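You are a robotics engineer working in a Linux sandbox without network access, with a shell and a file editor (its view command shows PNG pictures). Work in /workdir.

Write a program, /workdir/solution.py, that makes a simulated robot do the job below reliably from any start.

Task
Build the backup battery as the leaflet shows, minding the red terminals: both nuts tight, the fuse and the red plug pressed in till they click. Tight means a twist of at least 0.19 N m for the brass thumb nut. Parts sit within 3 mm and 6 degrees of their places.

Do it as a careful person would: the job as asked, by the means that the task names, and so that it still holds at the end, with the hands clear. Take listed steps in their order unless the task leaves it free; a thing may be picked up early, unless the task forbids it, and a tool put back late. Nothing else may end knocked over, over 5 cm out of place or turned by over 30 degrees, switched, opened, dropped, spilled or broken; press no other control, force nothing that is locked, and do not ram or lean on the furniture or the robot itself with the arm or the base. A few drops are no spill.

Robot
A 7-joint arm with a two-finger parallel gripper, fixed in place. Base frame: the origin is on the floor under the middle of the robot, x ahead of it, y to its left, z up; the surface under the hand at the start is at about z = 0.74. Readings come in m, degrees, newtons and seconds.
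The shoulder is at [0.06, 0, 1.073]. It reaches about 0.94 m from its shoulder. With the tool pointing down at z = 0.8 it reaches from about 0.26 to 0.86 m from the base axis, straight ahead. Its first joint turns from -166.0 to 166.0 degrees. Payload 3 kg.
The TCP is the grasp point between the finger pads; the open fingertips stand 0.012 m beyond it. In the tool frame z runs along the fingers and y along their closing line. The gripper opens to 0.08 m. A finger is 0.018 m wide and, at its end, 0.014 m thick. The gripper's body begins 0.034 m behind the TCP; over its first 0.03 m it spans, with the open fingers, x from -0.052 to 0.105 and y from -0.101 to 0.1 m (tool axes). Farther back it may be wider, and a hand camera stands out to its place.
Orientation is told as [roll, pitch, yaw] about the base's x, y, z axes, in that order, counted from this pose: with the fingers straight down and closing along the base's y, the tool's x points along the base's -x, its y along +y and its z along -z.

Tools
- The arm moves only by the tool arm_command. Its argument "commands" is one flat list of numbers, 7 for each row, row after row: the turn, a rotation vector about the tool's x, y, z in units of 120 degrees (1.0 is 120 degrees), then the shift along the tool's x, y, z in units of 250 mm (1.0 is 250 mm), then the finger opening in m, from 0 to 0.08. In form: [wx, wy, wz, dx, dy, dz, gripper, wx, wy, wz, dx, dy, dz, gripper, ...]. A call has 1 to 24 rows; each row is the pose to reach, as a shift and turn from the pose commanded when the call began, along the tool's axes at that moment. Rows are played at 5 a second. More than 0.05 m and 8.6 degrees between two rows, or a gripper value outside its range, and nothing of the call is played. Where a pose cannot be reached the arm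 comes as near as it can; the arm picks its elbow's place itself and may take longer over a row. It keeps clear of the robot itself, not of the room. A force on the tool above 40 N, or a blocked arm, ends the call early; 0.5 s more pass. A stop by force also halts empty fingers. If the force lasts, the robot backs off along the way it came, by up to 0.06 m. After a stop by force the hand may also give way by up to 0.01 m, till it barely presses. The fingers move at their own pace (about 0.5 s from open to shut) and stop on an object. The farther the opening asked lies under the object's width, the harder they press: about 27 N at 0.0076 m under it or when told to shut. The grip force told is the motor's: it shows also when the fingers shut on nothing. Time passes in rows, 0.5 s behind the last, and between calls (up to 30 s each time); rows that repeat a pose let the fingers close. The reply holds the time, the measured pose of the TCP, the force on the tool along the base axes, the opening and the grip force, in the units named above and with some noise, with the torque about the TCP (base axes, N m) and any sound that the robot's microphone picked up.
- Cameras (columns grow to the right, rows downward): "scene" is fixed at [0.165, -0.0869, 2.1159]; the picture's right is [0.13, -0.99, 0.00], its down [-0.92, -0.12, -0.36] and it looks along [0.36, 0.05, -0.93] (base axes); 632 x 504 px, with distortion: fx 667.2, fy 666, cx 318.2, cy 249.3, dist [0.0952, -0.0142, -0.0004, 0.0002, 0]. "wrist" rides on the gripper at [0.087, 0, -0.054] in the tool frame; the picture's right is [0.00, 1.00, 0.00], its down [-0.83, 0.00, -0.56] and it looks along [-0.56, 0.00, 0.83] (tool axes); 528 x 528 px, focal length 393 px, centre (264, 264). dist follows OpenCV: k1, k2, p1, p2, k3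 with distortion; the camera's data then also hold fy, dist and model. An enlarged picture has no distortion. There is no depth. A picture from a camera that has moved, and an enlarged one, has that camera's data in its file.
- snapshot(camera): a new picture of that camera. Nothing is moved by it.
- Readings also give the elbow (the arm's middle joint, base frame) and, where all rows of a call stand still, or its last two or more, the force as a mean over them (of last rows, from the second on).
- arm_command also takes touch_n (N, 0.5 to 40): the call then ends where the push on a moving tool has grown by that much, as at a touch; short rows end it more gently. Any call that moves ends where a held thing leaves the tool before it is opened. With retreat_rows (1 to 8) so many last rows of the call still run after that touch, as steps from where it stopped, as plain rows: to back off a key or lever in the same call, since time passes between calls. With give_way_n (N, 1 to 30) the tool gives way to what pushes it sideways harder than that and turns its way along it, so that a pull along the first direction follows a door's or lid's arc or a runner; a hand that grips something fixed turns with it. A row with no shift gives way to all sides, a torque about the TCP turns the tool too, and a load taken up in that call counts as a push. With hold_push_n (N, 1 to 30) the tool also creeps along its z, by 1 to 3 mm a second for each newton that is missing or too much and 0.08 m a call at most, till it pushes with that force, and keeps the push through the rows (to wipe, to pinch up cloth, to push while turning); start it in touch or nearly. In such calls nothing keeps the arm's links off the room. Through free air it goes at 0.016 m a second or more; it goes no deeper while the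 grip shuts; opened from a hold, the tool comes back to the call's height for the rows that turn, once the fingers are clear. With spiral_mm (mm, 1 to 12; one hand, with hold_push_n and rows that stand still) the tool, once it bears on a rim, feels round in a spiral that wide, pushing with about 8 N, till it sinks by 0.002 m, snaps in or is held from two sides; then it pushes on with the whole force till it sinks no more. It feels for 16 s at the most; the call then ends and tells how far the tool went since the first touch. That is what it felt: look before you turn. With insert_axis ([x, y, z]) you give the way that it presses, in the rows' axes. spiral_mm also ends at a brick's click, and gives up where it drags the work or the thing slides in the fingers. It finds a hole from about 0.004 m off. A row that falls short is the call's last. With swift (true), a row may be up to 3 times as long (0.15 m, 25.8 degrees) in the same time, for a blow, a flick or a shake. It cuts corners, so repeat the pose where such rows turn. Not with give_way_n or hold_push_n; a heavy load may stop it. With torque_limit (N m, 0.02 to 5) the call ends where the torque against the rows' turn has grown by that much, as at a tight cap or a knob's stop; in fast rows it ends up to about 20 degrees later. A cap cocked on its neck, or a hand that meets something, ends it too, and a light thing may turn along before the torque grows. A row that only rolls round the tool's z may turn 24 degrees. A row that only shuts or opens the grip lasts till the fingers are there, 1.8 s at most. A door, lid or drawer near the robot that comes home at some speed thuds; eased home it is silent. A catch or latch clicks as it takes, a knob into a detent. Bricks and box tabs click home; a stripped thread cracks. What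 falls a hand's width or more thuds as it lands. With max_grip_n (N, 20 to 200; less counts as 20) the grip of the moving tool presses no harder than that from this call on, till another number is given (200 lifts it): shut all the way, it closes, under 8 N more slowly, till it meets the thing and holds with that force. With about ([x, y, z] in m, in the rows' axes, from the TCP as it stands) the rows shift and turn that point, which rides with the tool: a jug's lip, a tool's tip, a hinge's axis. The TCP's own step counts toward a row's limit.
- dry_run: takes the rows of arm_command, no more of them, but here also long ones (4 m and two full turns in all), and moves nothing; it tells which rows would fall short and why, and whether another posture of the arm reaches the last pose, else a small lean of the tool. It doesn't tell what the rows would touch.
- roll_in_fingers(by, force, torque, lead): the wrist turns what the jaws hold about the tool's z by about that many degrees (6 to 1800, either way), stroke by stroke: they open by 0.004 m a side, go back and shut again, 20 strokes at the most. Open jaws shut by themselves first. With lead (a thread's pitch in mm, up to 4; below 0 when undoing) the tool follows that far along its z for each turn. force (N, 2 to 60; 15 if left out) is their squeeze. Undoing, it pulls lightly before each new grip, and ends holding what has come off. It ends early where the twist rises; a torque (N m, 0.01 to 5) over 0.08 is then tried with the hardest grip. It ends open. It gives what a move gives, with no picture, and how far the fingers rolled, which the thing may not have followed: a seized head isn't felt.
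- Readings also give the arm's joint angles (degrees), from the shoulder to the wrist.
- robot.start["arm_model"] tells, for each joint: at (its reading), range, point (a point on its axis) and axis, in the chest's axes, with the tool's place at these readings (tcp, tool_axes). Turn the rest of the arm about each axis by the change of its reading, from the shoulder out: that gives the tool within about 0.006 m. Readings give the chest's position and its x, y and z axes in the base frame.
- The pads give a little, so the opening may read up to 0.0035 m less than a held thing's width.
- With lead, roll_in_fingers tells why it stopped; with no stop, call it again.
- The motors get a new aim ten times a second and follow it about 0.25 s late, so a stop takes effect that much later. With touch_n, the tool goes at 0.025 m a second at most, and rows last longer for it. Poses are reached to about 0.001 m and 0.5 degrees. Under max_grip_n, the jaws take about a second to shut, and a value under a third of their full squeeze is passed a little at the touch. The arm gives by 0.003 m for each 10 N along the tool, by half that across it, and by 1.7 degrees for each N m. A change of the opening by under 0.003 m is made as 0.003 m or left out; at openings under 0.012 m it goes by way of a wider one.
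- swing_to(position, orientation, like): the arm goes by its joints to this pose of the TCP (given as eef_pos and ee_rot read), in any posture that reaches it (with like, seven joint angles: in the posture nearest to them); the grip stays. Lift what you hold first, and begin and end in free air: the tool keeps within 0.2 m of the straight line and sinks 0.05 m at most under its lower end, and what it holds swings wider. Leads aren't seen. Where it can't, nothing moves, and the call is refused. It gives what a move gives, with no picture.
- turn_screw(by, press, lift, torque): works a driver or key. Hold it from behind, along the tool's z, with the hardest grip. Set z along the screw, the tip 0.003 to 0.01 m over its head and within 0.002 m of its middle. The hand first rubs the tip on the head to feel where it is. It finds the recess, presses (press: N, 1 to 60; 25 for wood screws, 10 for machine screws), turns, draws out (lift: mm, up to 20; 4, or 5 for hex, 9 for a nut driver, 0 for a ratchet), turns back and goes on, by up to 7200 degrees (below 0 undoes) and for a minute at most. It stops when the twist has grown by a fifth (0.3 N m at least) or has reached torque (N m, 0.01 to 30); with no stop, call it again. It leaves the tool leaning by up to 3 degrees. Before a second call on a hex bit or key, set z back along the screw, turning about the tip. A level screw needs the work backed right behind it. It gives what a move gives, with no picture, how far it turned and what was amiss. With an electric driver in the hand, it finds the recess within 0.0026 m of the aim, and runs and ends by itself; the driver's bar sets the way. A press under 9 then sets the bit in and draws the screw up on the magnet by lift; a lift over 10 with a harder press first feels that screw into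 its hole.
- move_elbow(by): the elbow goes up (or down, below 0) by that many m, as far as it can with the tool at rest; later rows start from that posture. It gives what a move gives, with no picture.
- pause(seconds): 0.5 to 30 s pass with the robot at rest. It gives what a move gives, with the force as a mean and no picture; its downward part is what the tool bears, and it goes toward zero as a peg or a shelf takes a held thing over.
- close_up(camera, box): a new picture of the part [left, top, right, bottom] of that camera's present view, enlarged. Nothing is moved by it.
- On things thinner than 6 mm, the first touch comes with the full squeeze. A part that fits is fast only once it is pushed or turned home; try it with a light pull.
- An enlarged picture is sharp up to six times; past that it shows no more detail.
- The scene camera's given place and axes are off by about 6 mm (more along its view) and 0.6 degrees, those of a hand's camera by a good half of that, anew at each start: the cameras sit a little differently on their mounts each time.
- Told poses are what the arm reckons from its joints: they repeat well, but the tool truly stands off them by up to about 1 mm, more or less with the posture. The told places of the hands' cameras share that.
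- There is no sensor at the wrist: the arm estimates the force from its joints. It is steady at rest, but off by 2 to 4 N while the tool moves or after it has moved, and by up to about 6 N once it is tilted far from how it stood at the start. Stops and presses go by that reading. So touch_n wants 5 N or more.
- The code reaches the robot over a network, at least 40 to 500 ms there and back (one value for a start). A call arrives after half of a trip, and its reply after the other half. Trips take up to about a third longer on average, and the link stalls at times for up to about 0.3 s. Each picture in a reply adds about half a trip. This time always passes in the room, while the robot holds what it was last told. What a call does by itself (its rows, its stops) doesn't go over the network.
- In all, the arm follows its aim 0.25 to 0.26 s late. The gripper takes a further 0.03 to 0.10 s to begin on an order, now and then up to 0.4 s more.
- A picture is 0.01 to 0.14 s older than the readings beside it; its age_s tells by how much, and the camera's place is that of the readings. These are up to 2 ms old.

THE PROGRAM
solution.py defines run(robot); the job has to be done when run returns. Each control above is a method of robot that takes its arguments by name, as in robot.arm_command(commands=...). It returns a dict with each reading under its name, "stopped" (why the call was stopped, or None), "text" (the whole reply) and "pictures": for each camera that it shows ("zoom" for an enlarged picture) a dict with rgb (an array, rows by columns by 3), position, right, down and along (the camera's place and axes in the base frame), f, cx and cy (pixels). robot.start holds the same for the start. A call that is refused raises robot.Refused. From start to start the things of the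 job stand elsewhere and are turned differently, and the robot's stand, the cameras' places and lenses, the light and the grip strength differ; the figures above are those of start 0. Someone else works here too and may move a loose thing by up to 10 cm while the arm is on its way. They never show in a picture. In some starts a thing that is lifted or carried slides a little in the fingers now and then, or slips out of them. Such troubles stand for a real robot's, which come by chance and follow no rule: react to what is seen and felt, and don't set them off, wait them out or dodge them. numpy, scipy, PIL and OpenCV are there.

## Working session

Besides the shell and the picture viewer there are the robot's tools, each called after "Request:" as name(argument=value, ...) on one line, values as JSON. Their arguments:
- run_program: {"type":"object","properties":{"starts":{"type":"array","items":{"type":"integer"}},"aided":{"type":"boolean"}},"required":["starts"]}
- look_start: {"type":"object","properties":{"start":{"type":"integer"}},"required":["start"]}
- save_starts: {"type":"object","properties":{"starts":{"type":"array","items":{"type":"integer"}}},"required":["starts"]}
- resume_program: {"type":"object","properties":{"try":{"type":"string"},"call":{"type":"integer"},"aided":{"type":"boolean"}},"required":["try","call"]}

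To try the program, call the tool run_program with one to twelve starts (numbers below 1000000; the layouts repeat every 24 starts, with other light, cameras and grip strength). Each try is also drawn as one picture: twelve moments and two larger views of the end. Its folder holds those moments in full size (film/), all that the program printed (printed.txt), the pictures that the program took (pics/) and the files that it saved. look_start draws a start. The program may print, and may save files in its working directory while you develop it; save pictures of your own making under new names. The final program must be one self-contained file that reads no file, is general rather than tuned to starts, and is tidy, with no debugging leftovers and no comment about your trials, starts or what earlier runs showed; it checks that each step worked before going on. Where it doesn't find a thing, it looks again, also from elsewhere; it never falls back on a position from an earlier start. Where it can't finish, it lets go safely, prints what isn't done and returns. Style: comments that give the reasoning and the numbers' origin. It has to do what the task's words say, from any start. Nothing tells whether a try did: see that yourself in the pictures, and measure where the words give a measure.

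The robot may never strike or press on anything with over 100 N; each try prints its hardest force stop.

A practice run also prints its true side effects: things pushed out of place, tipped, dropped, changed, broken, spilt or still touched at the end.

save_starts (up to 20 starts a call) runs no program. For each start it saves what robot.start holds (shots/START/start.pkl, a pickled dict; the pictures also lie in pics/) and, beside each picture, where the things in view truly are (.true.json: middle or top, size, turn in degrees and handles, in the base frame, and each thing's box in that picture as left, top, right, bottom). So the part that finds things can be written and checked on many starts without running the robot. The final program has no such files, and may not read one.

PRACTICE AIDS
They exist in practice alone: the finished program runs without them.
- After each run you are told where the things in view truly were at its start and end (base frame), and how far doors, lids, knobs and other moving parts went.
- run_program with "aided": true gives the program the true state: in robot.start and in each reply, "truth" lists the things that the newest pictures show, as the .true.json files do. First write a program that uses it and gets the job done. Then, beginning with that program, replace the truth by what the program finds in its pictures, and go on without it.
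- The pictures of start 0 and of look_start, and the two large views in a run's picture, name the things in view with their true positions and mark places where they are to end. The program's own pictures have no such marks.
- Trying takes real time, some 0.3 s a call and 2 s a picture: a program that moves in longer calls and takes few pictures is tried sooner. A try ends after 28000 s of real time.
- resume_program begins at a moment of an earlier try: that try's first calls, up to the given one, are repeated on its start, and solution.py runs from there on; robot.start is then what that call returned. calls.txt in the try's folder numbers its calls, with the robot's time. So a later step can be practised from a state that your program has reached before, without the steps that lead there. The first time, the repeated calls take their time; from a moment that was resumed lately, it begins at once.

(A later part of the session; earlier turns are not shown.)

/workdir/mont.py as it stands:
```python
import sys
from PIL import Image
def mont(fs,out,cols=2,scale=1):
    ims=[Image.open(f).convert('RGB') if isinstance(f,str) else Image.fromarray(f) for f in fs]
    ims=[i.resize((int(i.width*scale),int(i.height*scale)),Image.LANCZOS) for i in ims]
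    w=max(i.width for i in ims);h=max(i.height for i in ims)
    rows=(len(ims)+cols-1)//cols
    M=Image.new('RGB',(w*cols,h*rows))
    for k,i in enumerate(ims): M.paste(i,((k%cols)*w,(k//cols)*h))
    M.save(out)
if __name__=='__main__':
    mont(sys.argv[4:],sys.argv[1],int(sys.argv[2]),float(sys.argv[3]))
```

Request:
resume_program(try="015_start0", call=444)

```text
start 0: the program ran to its end; ended at 670 s after 39 calls; force stops 0; side effects: none; picture: runs/018_start0/film.png
truly, at the start (base frame, m): battery frame middle [0.643, -0.114, 0.821], turned -88.0 degrees; blue battery cell middle [0.621, 0.326, 0.79], turned -75.0 degrees; blue battery cell middle [0.581, 0.108, 0.79], turned 83.0 degrees; blue battery cell middle [0.762, 0.168, 0.79], turned -168.0 degrees; blue battery cell middle [0.578, 0.268, 0.79], turned 90.0 degrees; green cell divider middle [0.669, 0.164, 0.796], turned -85.0 degrees; orange cell link middle [0.48, -0.413, 0.753], turned -170.0 degrees; green cell divider middle [0.673, 0.121, 0.796], turned -85.0 degrees; orange cell link middle [0.74, -0.192, 0.753], turned -6.0 degrees; green cell divider middle [0.676, 0.084, 0.796], turned -85.0 degrees; orange cell link middle [0.756, -0.143, 0.753], turned -152.0 degrees; black battery lid middle [0.878, -0.243, 0.764], turned -4.0 degrees; brass thumb nut middle [0.59, 0.016, 0.748], turned -86.0 degrees; brass thumb nut middle [0.556, -0.122, 0.748], turned -64.0 degrees; yellow fuse middle [0.641, 0.019, 0.744], turned -65.0 degrees; red isolator plug middle [0.461, -0.355, 0.749], turned 105.0 degrees
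truly, at the end (base frame, m): battery frame middle [0.643, -0.114, 0.821], turned -88.0 degrees; blue battery cell middle [0.643, -0.099, 0.799], turned 92.0 degrees; blue battery cell middle [0.645, -0.16, 0.799], turned 92.0 degrees; blue battery cell middle [0.644, -0.129, 0.799], turned -88.0 degrees; blue battery cell middle [0.641, -0.069, 0.799], turned -88.0 degrees; orange cell link middle [0.564, 0.326, 0.747], turned 22.0 degrees; orange cell link middle [0.47, 0.21, 0.753], turned 48.0 degrees; black battery lid middle [0.644, -0.114, 0.878], turned -87.0 degrees; brass thumb nut middle [0.376, 0.372, 0.748], turned 52.0 degrees; brass thumb nut middle [0.556, -0.122, 0.748], turned -64.0 degrees; yellow fuse middle [0.641, 0.019, 0.744], turned -65.0 degrees; red isolator plug middle [0.461, -0.355, 0.749], turned 105.0 degrees
```

```bash
cd /workdir && cat runs/018_start0/log.txt | cut -c1-330;  R=runs/018_start0; python3 mont.py tmp/m.jpg 2 1 $(ls $R/v*.jpg | tail -n 6)
```

```text
[ 445  617.3] 45 [[ -4.42  19.15   0.   120.14   0.    40.71  38.53]] [ True]
[ 445  617.3] 225 [[  -4.42   19.14    0.    120.15    0.     40.71 -141.46]] [ True]
[ 445  617.3] 1.607870141997922 [0.38 0.37 0.74]
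[ 450  624.7]   inspect [0.78 0.81] [-0.28 -0.04 -0.  ]mm [-0.    0.   -4.92]deg lift -0.0 tilt 0
[ 458  635.8]   load 0.64 [-1.64 -1.39  0.2 ]mm [ 0.01  0.36 -0.1 ]deg g 0.0239
[ 462  643.5]   load 0.54 [-0.68 -0.43 -0.19]mm [-0.2   0.2  -0.14]deg g 0.0239
[ 483  669.9] Traceback (most recent call last):
  File "solution.py", line 1757, in run
    job.take(nut,grip)
    ~~~~~~~~^^^^^^^^^^
  File "solution.py", line 1532, in take
    bench.inspect(part)
    ~~~~~~~~~~~~~^^^^^^
  File "solution.py", line 1684, in new
    r=old(self,*a,**k)
  File "solution.py", line 1333, in inspect
    raise Setback(f"the {part.name} had been moved")
<run_path>.Setback: the nut had been moved
```

View /workdir/tmp/m.jpg

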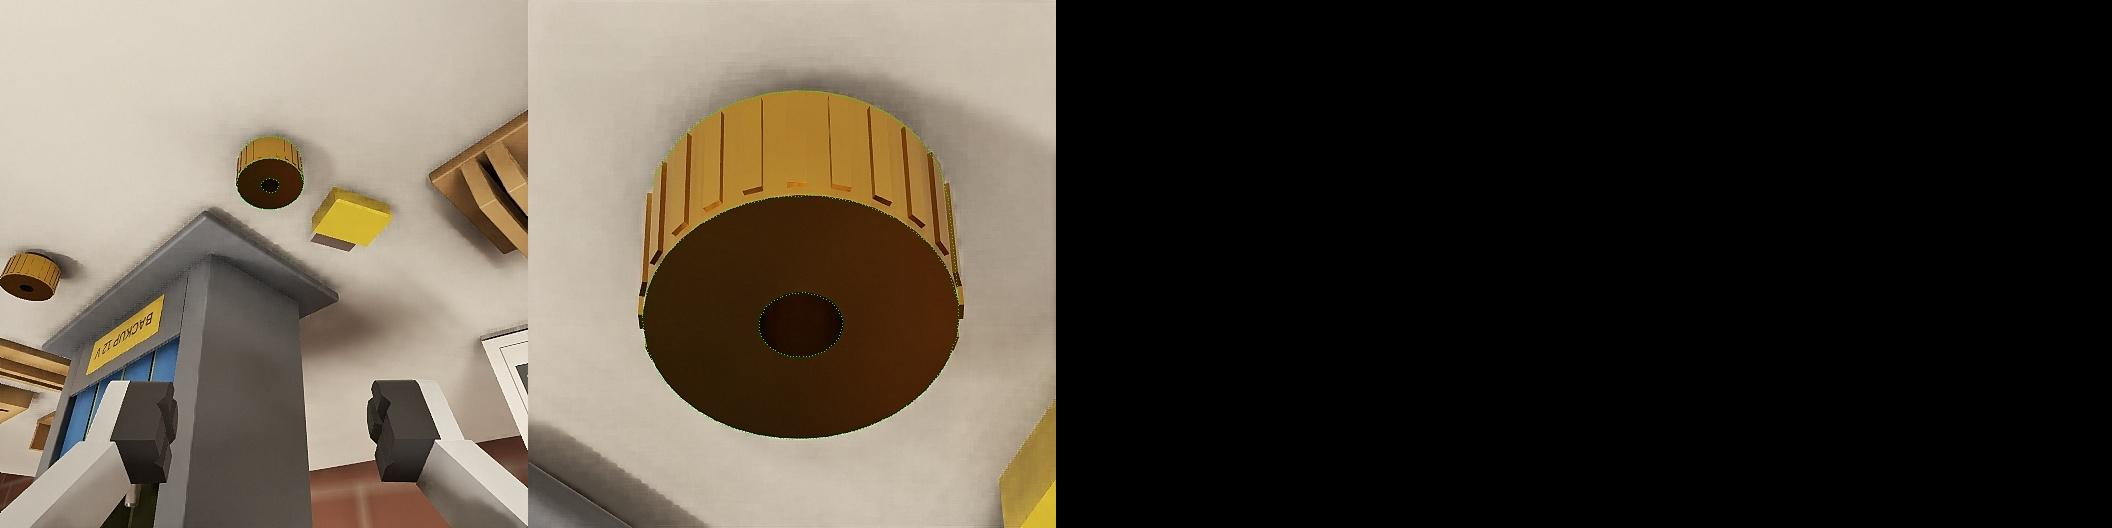

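```bash
cd /workdir; wc -l src/*.py; ls runs | tail -20
```

```text
   97 src/a_geom.py
   77 src/b_kin.py
   25 src/c0_colours.py
  197 src/c1_shape.py
   62 src/c2_parts.py
  226 src/d_view.py
  179 src/e_search.py
  110 src/f_hand.py
   75 src/g_arm.py
  327 src/h_bench.py
  139 src/i_plan.py
  139 src/j_job.py
 1653 total
006_start1
006_start27
006_start31
006_start35
006_start4
006_start6
006_start8
007_start0
008_start0
009_start0
010_start0
010_start3
011_start0
012_start0
013_start0
014_start0
015_start0
016_start0
017_start0
018_start0
```

```bash
cd /workdir; cat src/a_geom.py src/b_kin.py src/c0_colours.py src/c1_shape.py
```

```text
import itertools
from functools import cached_property

import cv2
import numpy as np
from scipy import ndimage
from scipy.spatial import ConvexHull
from scipy.spatial.transform import Rotation

MM = 0.001
TABLE = 0.74
UP = np.array([0.0, 0.0, 1.0])
DOWN = np.diag([-1.0, 1.0, -1.0])  # the tool's axes at roll = pitch = yaw = 0


# ---------------------------------------------------------------- poses

def unit(v):
    v = np.asarray(v, float)
    return v / np.maximum(np.linalg.norm(v, axis=-1, keepdims=True), 1e-12)


def turn(rotvec):
    return Rotation.from_rotvec(rotvec).as_matrix()


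def rx(deg):
    return turn([np.radians(deg), 0, 0])


def ry(deg):
    return turn([0, np.radians(deg), 0])


def rz(deg):
    return turn([0, 0, np.radians(deg)])


def tipping(a, b):
    """The shortest turn that takes direction a to direction b."""
    return Rotation.align_vectors([b], [a])[0].as_matrix()


def pose(R=np.eye(3), p=(0, 0, 0)):
    """A 4 x 4 pose, or a stack of them."""
    T = np.zeros(np.broadcast_shapes(np.shape(R)[:-2], np.shape(p)[:-1]) + (4, 4))
    T[..., :3, :3], T[..., :3, 3], T[..., 3, 3] = R, p, 1
    return T


def shift(x=0.0, y=0.0, z=0.0):
    return pose(p=(x, y, z))


def nudge(x):
    """The pose for a turn x[:3] (rad) and a shift x[3:] (m)."""
    return pose(turn(x[:3]), x[3:6])


inv = np.linalg.inv


def apply(T, points):
    return np.asarray(points, float) @ T[:3, :3].T + T[:3, 3]


def rotvec_of(R):
    return Rotation.from_matrix(R).as_rotvec()


def angle_between(a, b):
    return float(np.degrees(np.arccos(np.clip(unit(a) @ unit(b), -1, 1))))


def gap(A, B):
    """Distance (m) and angle (degrees) between two poses."""
    return (float(np.linalg.norm(A[:3, 3] - B[:3, 3])),
            float(np.degrees(np.linalg.norm(rotvec_of(A[:3, :3].T @ B[:3, :3])))))


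def between(A, B, s):
    w = rotvec_of(A[:3, :3].T @ B[:3, :3])
    return pose(A[:3, :3] @ turn(w * s), A[:3, 3] + (B[:3, 3] - A[:3, 3]) * s)


def heading(v):
    return float(np.degrees(np.arctan2(v[1], v[0])))


def wrap(deg):
    return (deg + 180.0) % 360.0 - 180.0


def upright(T):
    """The pose with its tilt taken out."""
    return pose(rz(heading(T[:3, 0])), T[:3, 3])


# ---------------------------------------------------------------- arm kinematics

class Kinematics:
    """The arm as robot.start["arm_model"] gives it; works on batches of postures (degrees)."""

    def __init__(self, start):
        model = start["arm_model"]
        chest = pose(np.array(start["chest axes"], float).T, start["chest position"])
        self.at = np.array(model["at"], float)
        self.lo, self.hi = np.array(model["range"], float).T
        self.points = apply(chest, model["point"])
        self.axes = unit(np.array(model["axis"], float) @ chest[:3, :3].T)
        axes = Rotation.from_matrix(np.array(model["tool_axes"], float).T).as_matrix()
        self.tool = chest @ pose(axes, model["tcp"])
        self.cross = np.array([np.cross(np.eye(3), a) for a in self.axes])

    def forward(self, q):
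        """Tool poses, and each joint's point and axis."""
        q = np.radians(np.atleast_2d(q) - self.at)
        n = len(q)
        R, t = np.tile(np.eye(3), (n, 1, 1)), np.zeros((n, 3))
        points, axes = np.empty((n, 7, 3)), np.empty((n, 7, 3))
        for j in range(7):
            points[:, j] = R @ self.points[j] + t
            axes[:, j] = R @ self.axes[j]
            K, a = self.cross[j], q[:, j, None, None]
            R = R @ (np.eye(3) + np.sin(a) * K + (1 - np.cos(a)) * (K @ K))
            t = points[:, j] - R @ self.points[j]
        T = np.tile(np.eye(4), (n, 1, 1))
        T[:, :3, :3] = R @ self.tool[:3, :3]
        T[:, :3, 3] = R @ self.tool[:3, 3] + t
        return T, points, axes

    def solve(self, goals, seeds, steps=40, margin=6.0, relax=0.0):
        """Damped least squares from the seeds. relax draws the spare freedom to an upright elbow
        and away from the joints' ends. Returns the postures and which of them reach."""
        goals = np.asarray(goals).reshape(-1, 4, 4)
        q = np.array(np.broadcast_to(seeds, (len(goals), 7)), float)
        lo, hi = self.lo + margin, self.hi - margin
        for k in range(steps + 1):
            T, points, axes = self.forward(q)
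            dp = goals[:, :3, 3] - T[:, :3, 3]
            dw = Rotation.from_matrix(goals[:, :3, :3] @ T[:, :3, :3].transpose(0, 2, 1)).as_rotvec()
            if k == steps:
                break
            error = np.concatenate([dp, 0.3 * dw], 1)
            error *= np.minimum(1, 0.15 / (np.linalg.norm(error, axis=1, keepdims=True) + 1e-9))
            J = np.concatenate([np.cross(axes, T[:, None, :3, 3] - points), 0.3 * axes], 2).transpose(0, 2, 1)
            wish = np.zeros_like(q)
            if relax and k < steps - 6:
                wish = np.clip(lo + 25 - q, 0, None) - np.clip(q - hi + 25, 0, None)
                wish[:, 2] -= 0.3 * q[:, 2]
                wish = np.radians(wish) * relax
            rest = error - (J @ wish[..., None])[..., 0]
            Jt = J.transpose(0, 2, 1)
            step = wish + (Jt @ np.linalg.solve(J @ Jt + 2e-4 * np.eye(6), rest[..., None]))[..., 0]
            q = np.clip(q + np.degrees(step), lo, hi)
        return q, (np.linalg.norm(dp, axis=1) < 0.001) & (np.linalg.norm(dw, axis=1) < 0.006)

    def postures(self, goals):
        """An elbow-up posture for each goal, tried from both ends of the last joint's range."""
        goals = np.asarray(goals).reshape(-1, 4, 4)
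        wrists = goals[:, :3, 3] - 0.2 * goals[:, :3, 2]
        seeds = np.tile([0.0, 15, 0, 110, 0, 60, 0], (len(goals), 1))
        seeds[:, 0] = np.degrees(np.arctan2(wrists[:, 1], wrists[:, 0] - self.points[0, 0]))
        seeds[:, 6] = -45
        T = self.forward(seeds)[0]
        local = T[:, :3, :3].transpose(0, 2, 1) @ goals[:, :3, :3]
        roll = np.degrees(np.arctan2(local[:, 1, 0] - local[:, 0, 1], local[:, 0, 0] + local[:, 1, 1]))
        seeds[:, 6] = np.clip(-45 + roll, self.lo[6] + 10, self.hi[6] - 10)
        return self.solve(goals, seeds, relax=0.3)

    def room(self, q):
        """Degrees left to the nearest joint end."""
        return np.minimum(q - self.lo, self.hi - q).min(-1)


# ---------------------------------------------------------------- colours
# Each surface as a heavy-tailed cloud in (log red/green, log blue/green, log brightness), with the
# table top as white. Per surface: its share of a picture, then the cloud's middle, spreads and
# correlations, measured on pictures of the parts in light and shade.

SURFACES = {
    "table": (0.6, (0.00, 0.00, 0.04), (0.018, 0.020, 0.102), (-0.22, -0.31, 0.35)),
    "shadow": (0.12, (0.04, -0.04, -0.25), (0.026, 0.024, 0.139), (-0.36, -0.36, 0.16)),
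    "floor": (0.05, (0.39, -0.13, -0.29), (0.076, 0.054, 0.199), (-0.83, -0.68, 0.72)),
    "wood": (0.06, (0.22, -0.39, -0.18), (0.066, 0.072, 0.330), (-0.74, -0.74, 0.51)),
    "grey": (0.04, (-0.01, 0.04, -0.75), (0.030, 0.031, 0.386), (-0.43, -0.37, 0.26)),
    "black": (0.02, (0.06, 0.00, -1.46), (0.044, 0.037, 0.280), (-0.30, -0.49, 0.30)),
    "blue": (0.02, (-0.34, 0.33, -0.33), (0.115, 0.072, 0.237), (-0.91, -0.23, 0.17)),
    "green": (0.01, (-0.06, -0.63, -0.71), (0.049, 0.100, 0.302), (0.10, -0.33, 0.62)),
    "white": (0.005, (-0.01, 0.04, 0.03), (0.019, 0.018, 0.127), (-0.17, -0.45, 0.29)),
    "silver": (0.005, (-0.01, 0.04, -0.45), (0.023, 0.021, 0.306), (-0.30, -0.35, 0.36)),
    "steel": (0.005, (0.07, -0.02, -0.42), (0.057, 0.036, 0.305), (-0.69, -0.40, 0.50)),
    "red": (0.004, (1.01, -0.05, -0.08), (0.265, 0.050, 0.224), (-0.81, -0.51, 0.56)),
    "yellow": (0.004, (0.09, -1.05, 0.10), (0.031, 0.085, 0.117), (0.22, -0.58, -0.34)),
    "orange": (0.003, (0.59, -0.64, -0.04), (0.094, 0.167, 0.207), (-0.57, -0.62, -0.09)),
    "copper": (0.003, (0.56, -0.40, -0.59), (0.308, 0.219, 0.475), (-0.88, -0.36, 0.12)),
    "brass": (0.003, (0.35, -0.89, -0.52), (0.109, 0.129, 0.353), (-0.44, -0.77, 0.17)),
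}
SURFACE_NUMBER = {name: k for k, name in enumerate(SURFACES)}

# ---------------------------------------------------------------- shapes

def spiral(count):
    """So many directions, spread evenly."""
    z, a = 1 - (2 * np.arange(count) + 1) / count, np.arange(count) * np.pi * (3 - 5 ** 0.5)
    return np.stack([np.sqrt(1 - z * z) * np.cos(a), np.sqrt(1 - z * z) * np.sin(a), z], 1)


DIRECTIONS = spiral(200)


class Solid:
    """A convex piece: rings of corners (mm, anticlockwise) stacked along z."""

    def __init__(self, rings, colour):
        self.rings, self.colour = np.array(rings, float), colour
        levels, k = self.rings.shape[:2]
        self.corners = self.rings.reshape(-1, 3) * MM
        at = np.arange(levels * k).reshape(levels, k)
        self.faces = [[at[l, i], at[l, (i + 1) % k], at[l + 1, (i + 1) % k], at[l + 1, i]]
                      for l in range(levels - 1) for i in range(k)] + [list(at[0, ::-1]), list(at[-1])]
        polygons = [self.corners[f] for f in self.faces]
        self.normals = unit([np.cross(p, np.roll(p, -1, 0)).sum(0) for p in polygons])
        self.offsets = np.array([n @ p[0] for n, p in zip(self.normals, polygons)])
        owner = {(a, b): n for n, f in enumerate(self.faces) for a, b in zip(f, f[1:] + f[:1])}
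        self.edges = np.array([(a, b, n, owner[b, a]) for (a, b), n in owner.items() if a < b])

    def moved(self, T):
        return Solid(apply(T, self.rings * MM) / MM, self.colour)

    def boxes(self):
        """Boxes that fill it, each as its middle and three half edges: one, or four for a round piece."""
        z = unit(self.rings[-1].mean(0) - self.rings[0].mean(0))
        x = unit(self.rings[0, 1] - self.rings[0, 0])
        axes = np.array([x, np.cross(z, x), z])
        low, high = (self.corners @ axes.T).min(0), (self.corners @ axes.T).max(0)
        middle, half = (low + high) / 2 @ axes, (high - low) / 2
        if self.rings.shape[1] == 4 or half[0] < 4 * MM:
            return [np.vstack([middle, axes * half[:, None]])]
        return [np.vstack([middle, rz(a) @ axes * (half * (0.96, 0.4, 1))[:, None]]) for a in (0, 45, 90, 135)]


def rectangle(x0, x1, y0, y1, z):
    return [(x0, y0, z), (x1, y0, z), (x1, y1, z), (x0, y1, z)]


def circle(x, y, r, z):
    a = np.linspace(0, 2 * np.pi, 24, endpoint=False)
    r = r * 1.006  # a 24-gon this much wider has the circle's mean radius
    return np.stack([x + r * np.cos(a), y + r * np.sin(a), np.full(24, float(z))], 1)


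def chamfered(z0, z1, foot, top):
    """(height, inset) of the rings of a piece with chamfers at its foot and top."""
    return [(z0, foot)] * bool(foot) + [(z0 + foot, 0), (z1 - top, 0)] + [(z1, top)] * bool(top)


def block(colour, x, y, width, depth, z0, z1, foot=0, top=0):
    return Solid([rectangle(x - width / 2 + c, x + width / 2 - c, y - depth / 2 + c, y + depth / 2 - c, z)
                  for z, c in chamfered(z0, z1, foot, top)], colour)


def peg(colour, x, y, diameter, z0, z1, foot=0, top=0):
    return Solid([circle(x, y, diameter / 2 - c, z) for z, c in chamfered(z0, z1, foot, top)], colour)


def hole(x, y, diameter, z, facing=1):
    return circle(x, y, diameter / 2, z), (0, 0, facing)


def slot(x, y, width, depth, z):
    return rectangle(x - width / 2, x + width / 2, y - depth / 2, y + depth / 2, z), (0, 0, 1)


class Shape:
    """A rigid thing: convex solids, and the rims of holes drawn on their faces."""

    def __init__(self, solids, rims=()):
        self.solids = solids
        self.normals = np.concatenate([s.normals for s in solids])
        self.offsets = np.concatenate([s.offsets for s in solids])
        self.first = np.cumsum([0] + [len(s.normals) for s in solids[:-1]])
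        self.layers = np.array([SURFACE_NUMBER[s.colour] for s in solids])
        self.corners = np.concatenate([s.corners for s in solids])
        low, high = self.corners.min(0), self.corners.max(0)
        self.centre, self.size = (low + high) / 2, high - low
        self.radius = float(np.linalg.norm(self.corners - self.centre, axis=1).max())
        ends = [s.corners[s.edges[:, :2]] for s in solids]
        sides = [s.normals[s.edges[:, 2:]] for s in solids]
        self.n_solid_edges = sum(len(e) for e in ends)
        for ring, normal in rims:
            ring = np.array(ring, float) * MM
            ends.append(np.stack([ring, np.roll(ring, -1, 0)], 1))
            sides.append(np.tile(np.array(normal, float), (len(ring), 2, 1)))
        self.ends, self.sides = np.concatenate(ends), np.concatenate(sides)
        self.creased = (self.sides[:, 0] * self.sides[:, 1]).sum(1) < 0.93  # over 21 degrees
        self.creased[self.n_solid_edges:] = True
        self.boxes = np.concatenate([s.boxes() for s in solids])
        self.hull = ConvexHull(self.corners)
        self.tips = self.corners[self.hull.vertices] - self.centre

    @cached_property
    def rests(self):
        """The turns that lay the shape on each of the large faces of its hull."""
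        normals, offsets = self.hull.equations[:, :3], self.hull.equations[:, 3]
        exits = (DIRECTIONS @ normals.T / -(offsets + normals @ self.centre)).argmax(1)
        _, face, count = np.unique(normals[exits].round(3) + 0.0, axis=0, return_index=True, return_counts=True)
        return np.array([tipping(n, -UP) for n in normals[exits[face[count >= 3]]]])

    @cached_property
    def patches(self):
        """Some 300 surface points, their surfaces' numbers, and the area that each shows to the DIRECTIONS."""
        fans = [np.array([s.corners[[f[0], f[i], f[i + 1]]] for f in s.faces for i in range(1, len(f) - 1)])
                for s in self.solids]
        spans = [np.cross(t[:, 1] - t[:, 0], t[:, 2] - t[:, 0]) / 2 for t in fans]
        totals = np.array([np.linalg.norm(s, axis=1).sum() for s in spans])
        counts = np.ceil(360 * totals ** 0.7 / (totals ** 0.7).sum()).astype(int)  # small solids get extra
        points, normals = [], []
        for t, span, total, n in zip(fans, spans, totals, counts):
            k = np.searchsorted(np.cumsum(np.linalg.norm(span, axis=1)), (np.arange(n) + 0.5) / n * total)
            u, v = np.sqrt((np.arange(n) + 0.5) * 0.755 % 1)[:, None], ((np.arange(n) + 0.5) * 0.57 % 1)[:, None]
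            points.append(t[k, 0] * (1 - u) + t[k, 1] * u * (1 - v) + t[k, 2] * u * v)
            normals.append(unit(span[k]))
        points, normals = np.concatenate(points), np.concatenate(normals)
        shown = np.clip(DIRECTIONS @ normals.T, 0, None) * np.repeat(totals / counts, counts)
        for d, row in zip(DIRECTIONS, shown):
            live = row > 0
            row[live] *= np.isinf(self.cast((points + 0.05 * MM * normals)[live], np.tile(d, (live.sum(), 1)))[0])
        keep = shown.any(0)
        return points[keep], np.repeat(self.layers, counts)[keep], shown[:, keep]

    def cast(self, origins, rays):
        """Where each ray first enters the shape (inf if never), with the solid and the face."""
        toward = rays @ self.normals.T
        toward = np.where(np.abs(toward) < 1e-12, 1e-12, toward)
        t = (self.offsets - np.atleast_2d(origins) @ self.normals.T) / toward
        entries = np.where(toward < 0, t, -np.inf)
        enter = np.maximum.reduceat(entries, self.first, axis=1)
        leave = np.minimum.reduceat(np.where(toward > 0, t, np.inf), self.first, axis=1)
        enter = np.where((enter < leave) & (leave > 0), enter, np.inf)
        depth = enter.min(1)
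        return depth, enter.argmin(1), (entries == depth[:, None]).argmax(1)

    def visible_edges(self, eye, spacing):
        """Points, about spacing apart, on the edges that show from the eye: their edges' numbers
        and their shares of the way along."""
        facing = ((eye - self.ends[:, :1]) * self.sides).sum(2) > 0
        live = np.nonzero(np.where(self.creased, facing.any(1), facing[:, 0] != facing[:, 1]))[0]
        along = self.ends[live, 1] - self.ends[live, 0]
        length = np.linalg.norm(np.cross(along, unit(self.ends[live, 0] - eye)), axis=1)
        total = np.cumsum(length)
        marks = np.arange(spacing / 2, total[-1], spacing)
        k = np.searchsorted(total, marks)
        edge, share = live[k], 1 - (total[k] - marks) / length[k]
        points = self.edge_points(edge, share)
        # Rays just to each side tell whether the edge is hidden, or a mere seam in one face.
        rays, distance = unit(points - eye), np.linalg.norm(points - eye, axis=1)
        aside = unit(np.cross(along[k], rays)) * 0.1 * MM
        (d1, s1, f1), (d2, s2, f2) = (self.cast(eye, unit(points + a - eye)) for a in (aside, -aside))
        seam = (np.isfinite(d1 + d2) & (self.layers[s1] == self.layers[s2]) & (edge < self.n_solid_edges)
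                & ((self.normals[f1] * self.normals[f2]).sum(1) > 0.999) & (np.maximum(d1, d2) < distance + MM))
        keep = (np.minimum(d1, d2) > distance - 1.2 * MM) & ~seam
        return edge[keep], share[keep]

    def edge_points(self, edge, share):
        return self.ends[edge, 0] + (self.ends[edge, 1] - self.ends[edge, 0]) * share[:, None]



class Thing:
    """A shape at a pose."""

    def __init__(self, name, shape, T):
        self.name, self.shape, self.T = name, shape, T
        self.views = []  # those taken of it since it last moved

    @property
    def middle(self):
        return apply(self.T, self.shape.centre)

    @property
    def lift(self):
        """The height of its lowest point over the table."""
        return float(self.corners[:, 2].min()) - TABLE

    @property
    def corners(self):
        return apply(self.T, self.shape.tips + self.shape.centre)

    def at(self, T):
        return Thing(self.name, self.shape, T)


def joined(things, T):
    """The things as one shape, in the axes of T."""
    return Shape([solid.moved(inv(T) @ thing.T) for thing in things for solid in thing.shape.solids])
```

```bash
cd /workdir; cat src/c2_parts.py
```

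```text
# ---------------------------------------------------------------- the parts
# Sizes in mm, measured on enlarged pictures from several sides. Each part has its origin at the
# middle of its foot and stands as in the finished battery: x runs along the frame, to the right
# as the leaflet shows it, and y to the back, away from the label.

PITCH = 30.6  # from cell to cell: 27 of cell and a gap of 3.6 for the divider
STUD_X = 68.8
POST_Y = 18
FLOOR, RIB_TOP, PILLAR_TOP, STUD_TOP = 8.5, 23, 128.8, 163
DISC_TOP, POST_TOP = 91, 101  # on a cell
LID_TOP, FUSE_SEAT, PLUG_SEAT, SOCKET_X = 16, 28, 30, 36  # on the lid
BLADE, PIN = 10.2, 12  # what the fuse and the plug sink in by
SIDES = (-1, 1)

SHAPES = {
    "frame": Shape(
        [block("grey", 0, 0, 189.6, 99.6, 0, FLOOR), block("yellow", 0, -32.4, 80.5, 0.1, 12.6, 36.3)]
        + [block("grey", s * STUD_X, 0, 17.6, 64.6, FLOOR, PILLAR_TOP) for s in SIDES]
        + [peg("steel", s * STUD_X, 0, 5.8, PILLAR_TOP, STUD_TOP, top=1) for s in SIDES]
        + [block("grey", 0, s * 30.45, 120, 3.7, FLOOR, 42.5) for s in SIDES]
        + [block("grey", k * PITCH, 0, 2.2, 57.2, FLOOR, RIB_TOP) for k in (-1, 0, 1)]),
    "cell": Shape(
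        [block("blue", 0, 0, 27, 56, 0, 84), block("white", 0, 0, 27, 56, 84, 88, top=1),
         peg("red", 0, POST_Y, 17, 88, DISC_TOP), peg("black", 0, -POST_Y, 17, 88, DISC_TOP)]
        + [peg("steel", 0, s * POST_Y, 6, DISC_TOP, POST_TOP, top=1) for s in SIDES]),
    "divider": Shape([block("green", 0, 0, 2.5, 55, 0, 73.4), block("green", 0, 0, 2.5, 16, 73.4, 100)]),
    "link": Shape(
        [block("copper", 0, 0, 44.6, 14, 0, 3.9), block("orange", 0, 0, 14, 14, 3.9, 26, top=1.5)],
        [hole(s * PITCH / 2, 0, 8, z, facing) for s in SIDES for z, facing in ((3.9, 1), (0, -1))]),
    "lid": Shape(
        [block("black", 0, 0, 171.8, 69.9, 0, LID_TOP), block("silver", 0, 0, 12, 48, LID_TOP, 42, top=2),
         block("silver", -SOCKET_X, 0, 14, 36, LID_TOP, FUSE_SEAT), peg("steel", SOCKET_X, 0, 22, LID_TOP, PLUG_SEAT)]
        + [peg(colour, s * 50, 26, 12, LID_TOP, 21.6) for s, colour in zip(SIDES, ("red", "black"))]
        + [peg(colour, s * 1.5 * PITCH, POST_Y, 16, -24, 0) for s, colour in zip(SIDES, ("red", "black"))],
        [hole(s * STUD_X, 0, 7.7, LID_TOP) for s in SIDES]
        + [slot(-SOCKET_X, 0, 4.2, 23.3, FUSE_SEAT), hole(SOCKET_X, 0, 14, PLUG_SEAT)]),
    "nut": Shape([peg("brass", 0, 0, 25, 4, 17), peg("brass", 0, 0, 14, 0, 4)], [hole(0, 0, 6.6, 17)]),
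    "fuse": Shape([block("yellow", 0, 0, 9, 29, BLADE, 32.1, top=1),
                   block("steel", 0, 0, 2.7, 22, 0, BLADE, foot=0.9)]),
    "plug": Shape([block("red", 0, 0, 7, 30, 15.8, 37.6, foot=1.4, top=1.4), peg("red", 0, 0, 20, PIN, 15.8),
                   peg("red", 0, 0, 11.8, 0, PIN, foot=1.15)]),
    # The wooden aids: a holder for fuse and plug, the dividers' rack, a rail and a stand.
    "holder": Shape([block("wood", 0, 0, 90, 44, 0, 16)], [slot(-24, 0, 6.1, 25, 16), slot(24, 0, 13.7, 13.7, 16)]),
    "rack": Shape([block("wood", 0, 0, 120, 72, 0, 6)]
                  + [block("wood", 40 * k + 5 * s, 0, 6, 72, 6, 30) for k in (-1, 0, 1) for s in SIDES]),
    "rail": Shape([block("wood", 0, 0, 120, 60, 0, 6)] + [block("wood", 0, 7 * s, 120, 6, 6, 14) for s in SIDES]),
    "stand": Shape([block("wood", 0, 0, 170, 80, 0, 6)] + [block("wood", 79 * s, 0, 6, 80, 6, 31.6) for s in SIDES]),
}

RACK_SLOTS = [shift(40 * MM * k, 0, 6 * MM) for k in (-1, 0, 1)]

# The ways that things may lie: the frame and the aids are never upset; a part lies on one of
# the large faces of its hull, or stands.
STANDING = np.eye(3)[None]
RESTS = dict.fromkeys(("frame", "holder", "rack", "rail", "stand"), STANDING)
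RESTS.update({name: np.concatenate([STANDING, shape.rests]) for name, shape in SHAPES.items() if name not in RESTS})
RESTS["nut"] = np.array([np.eye(3), rx(180), rx(90)])

# The turns that leave a part looking and fitting the same.
TWINS = {name: [pose(rz(a)) for a in range(0, 360, step)] for name, step in dict(
    cell=360, lid=360, divider=180, link=180, fuse=180, plug=180, nut=45).items()}
```

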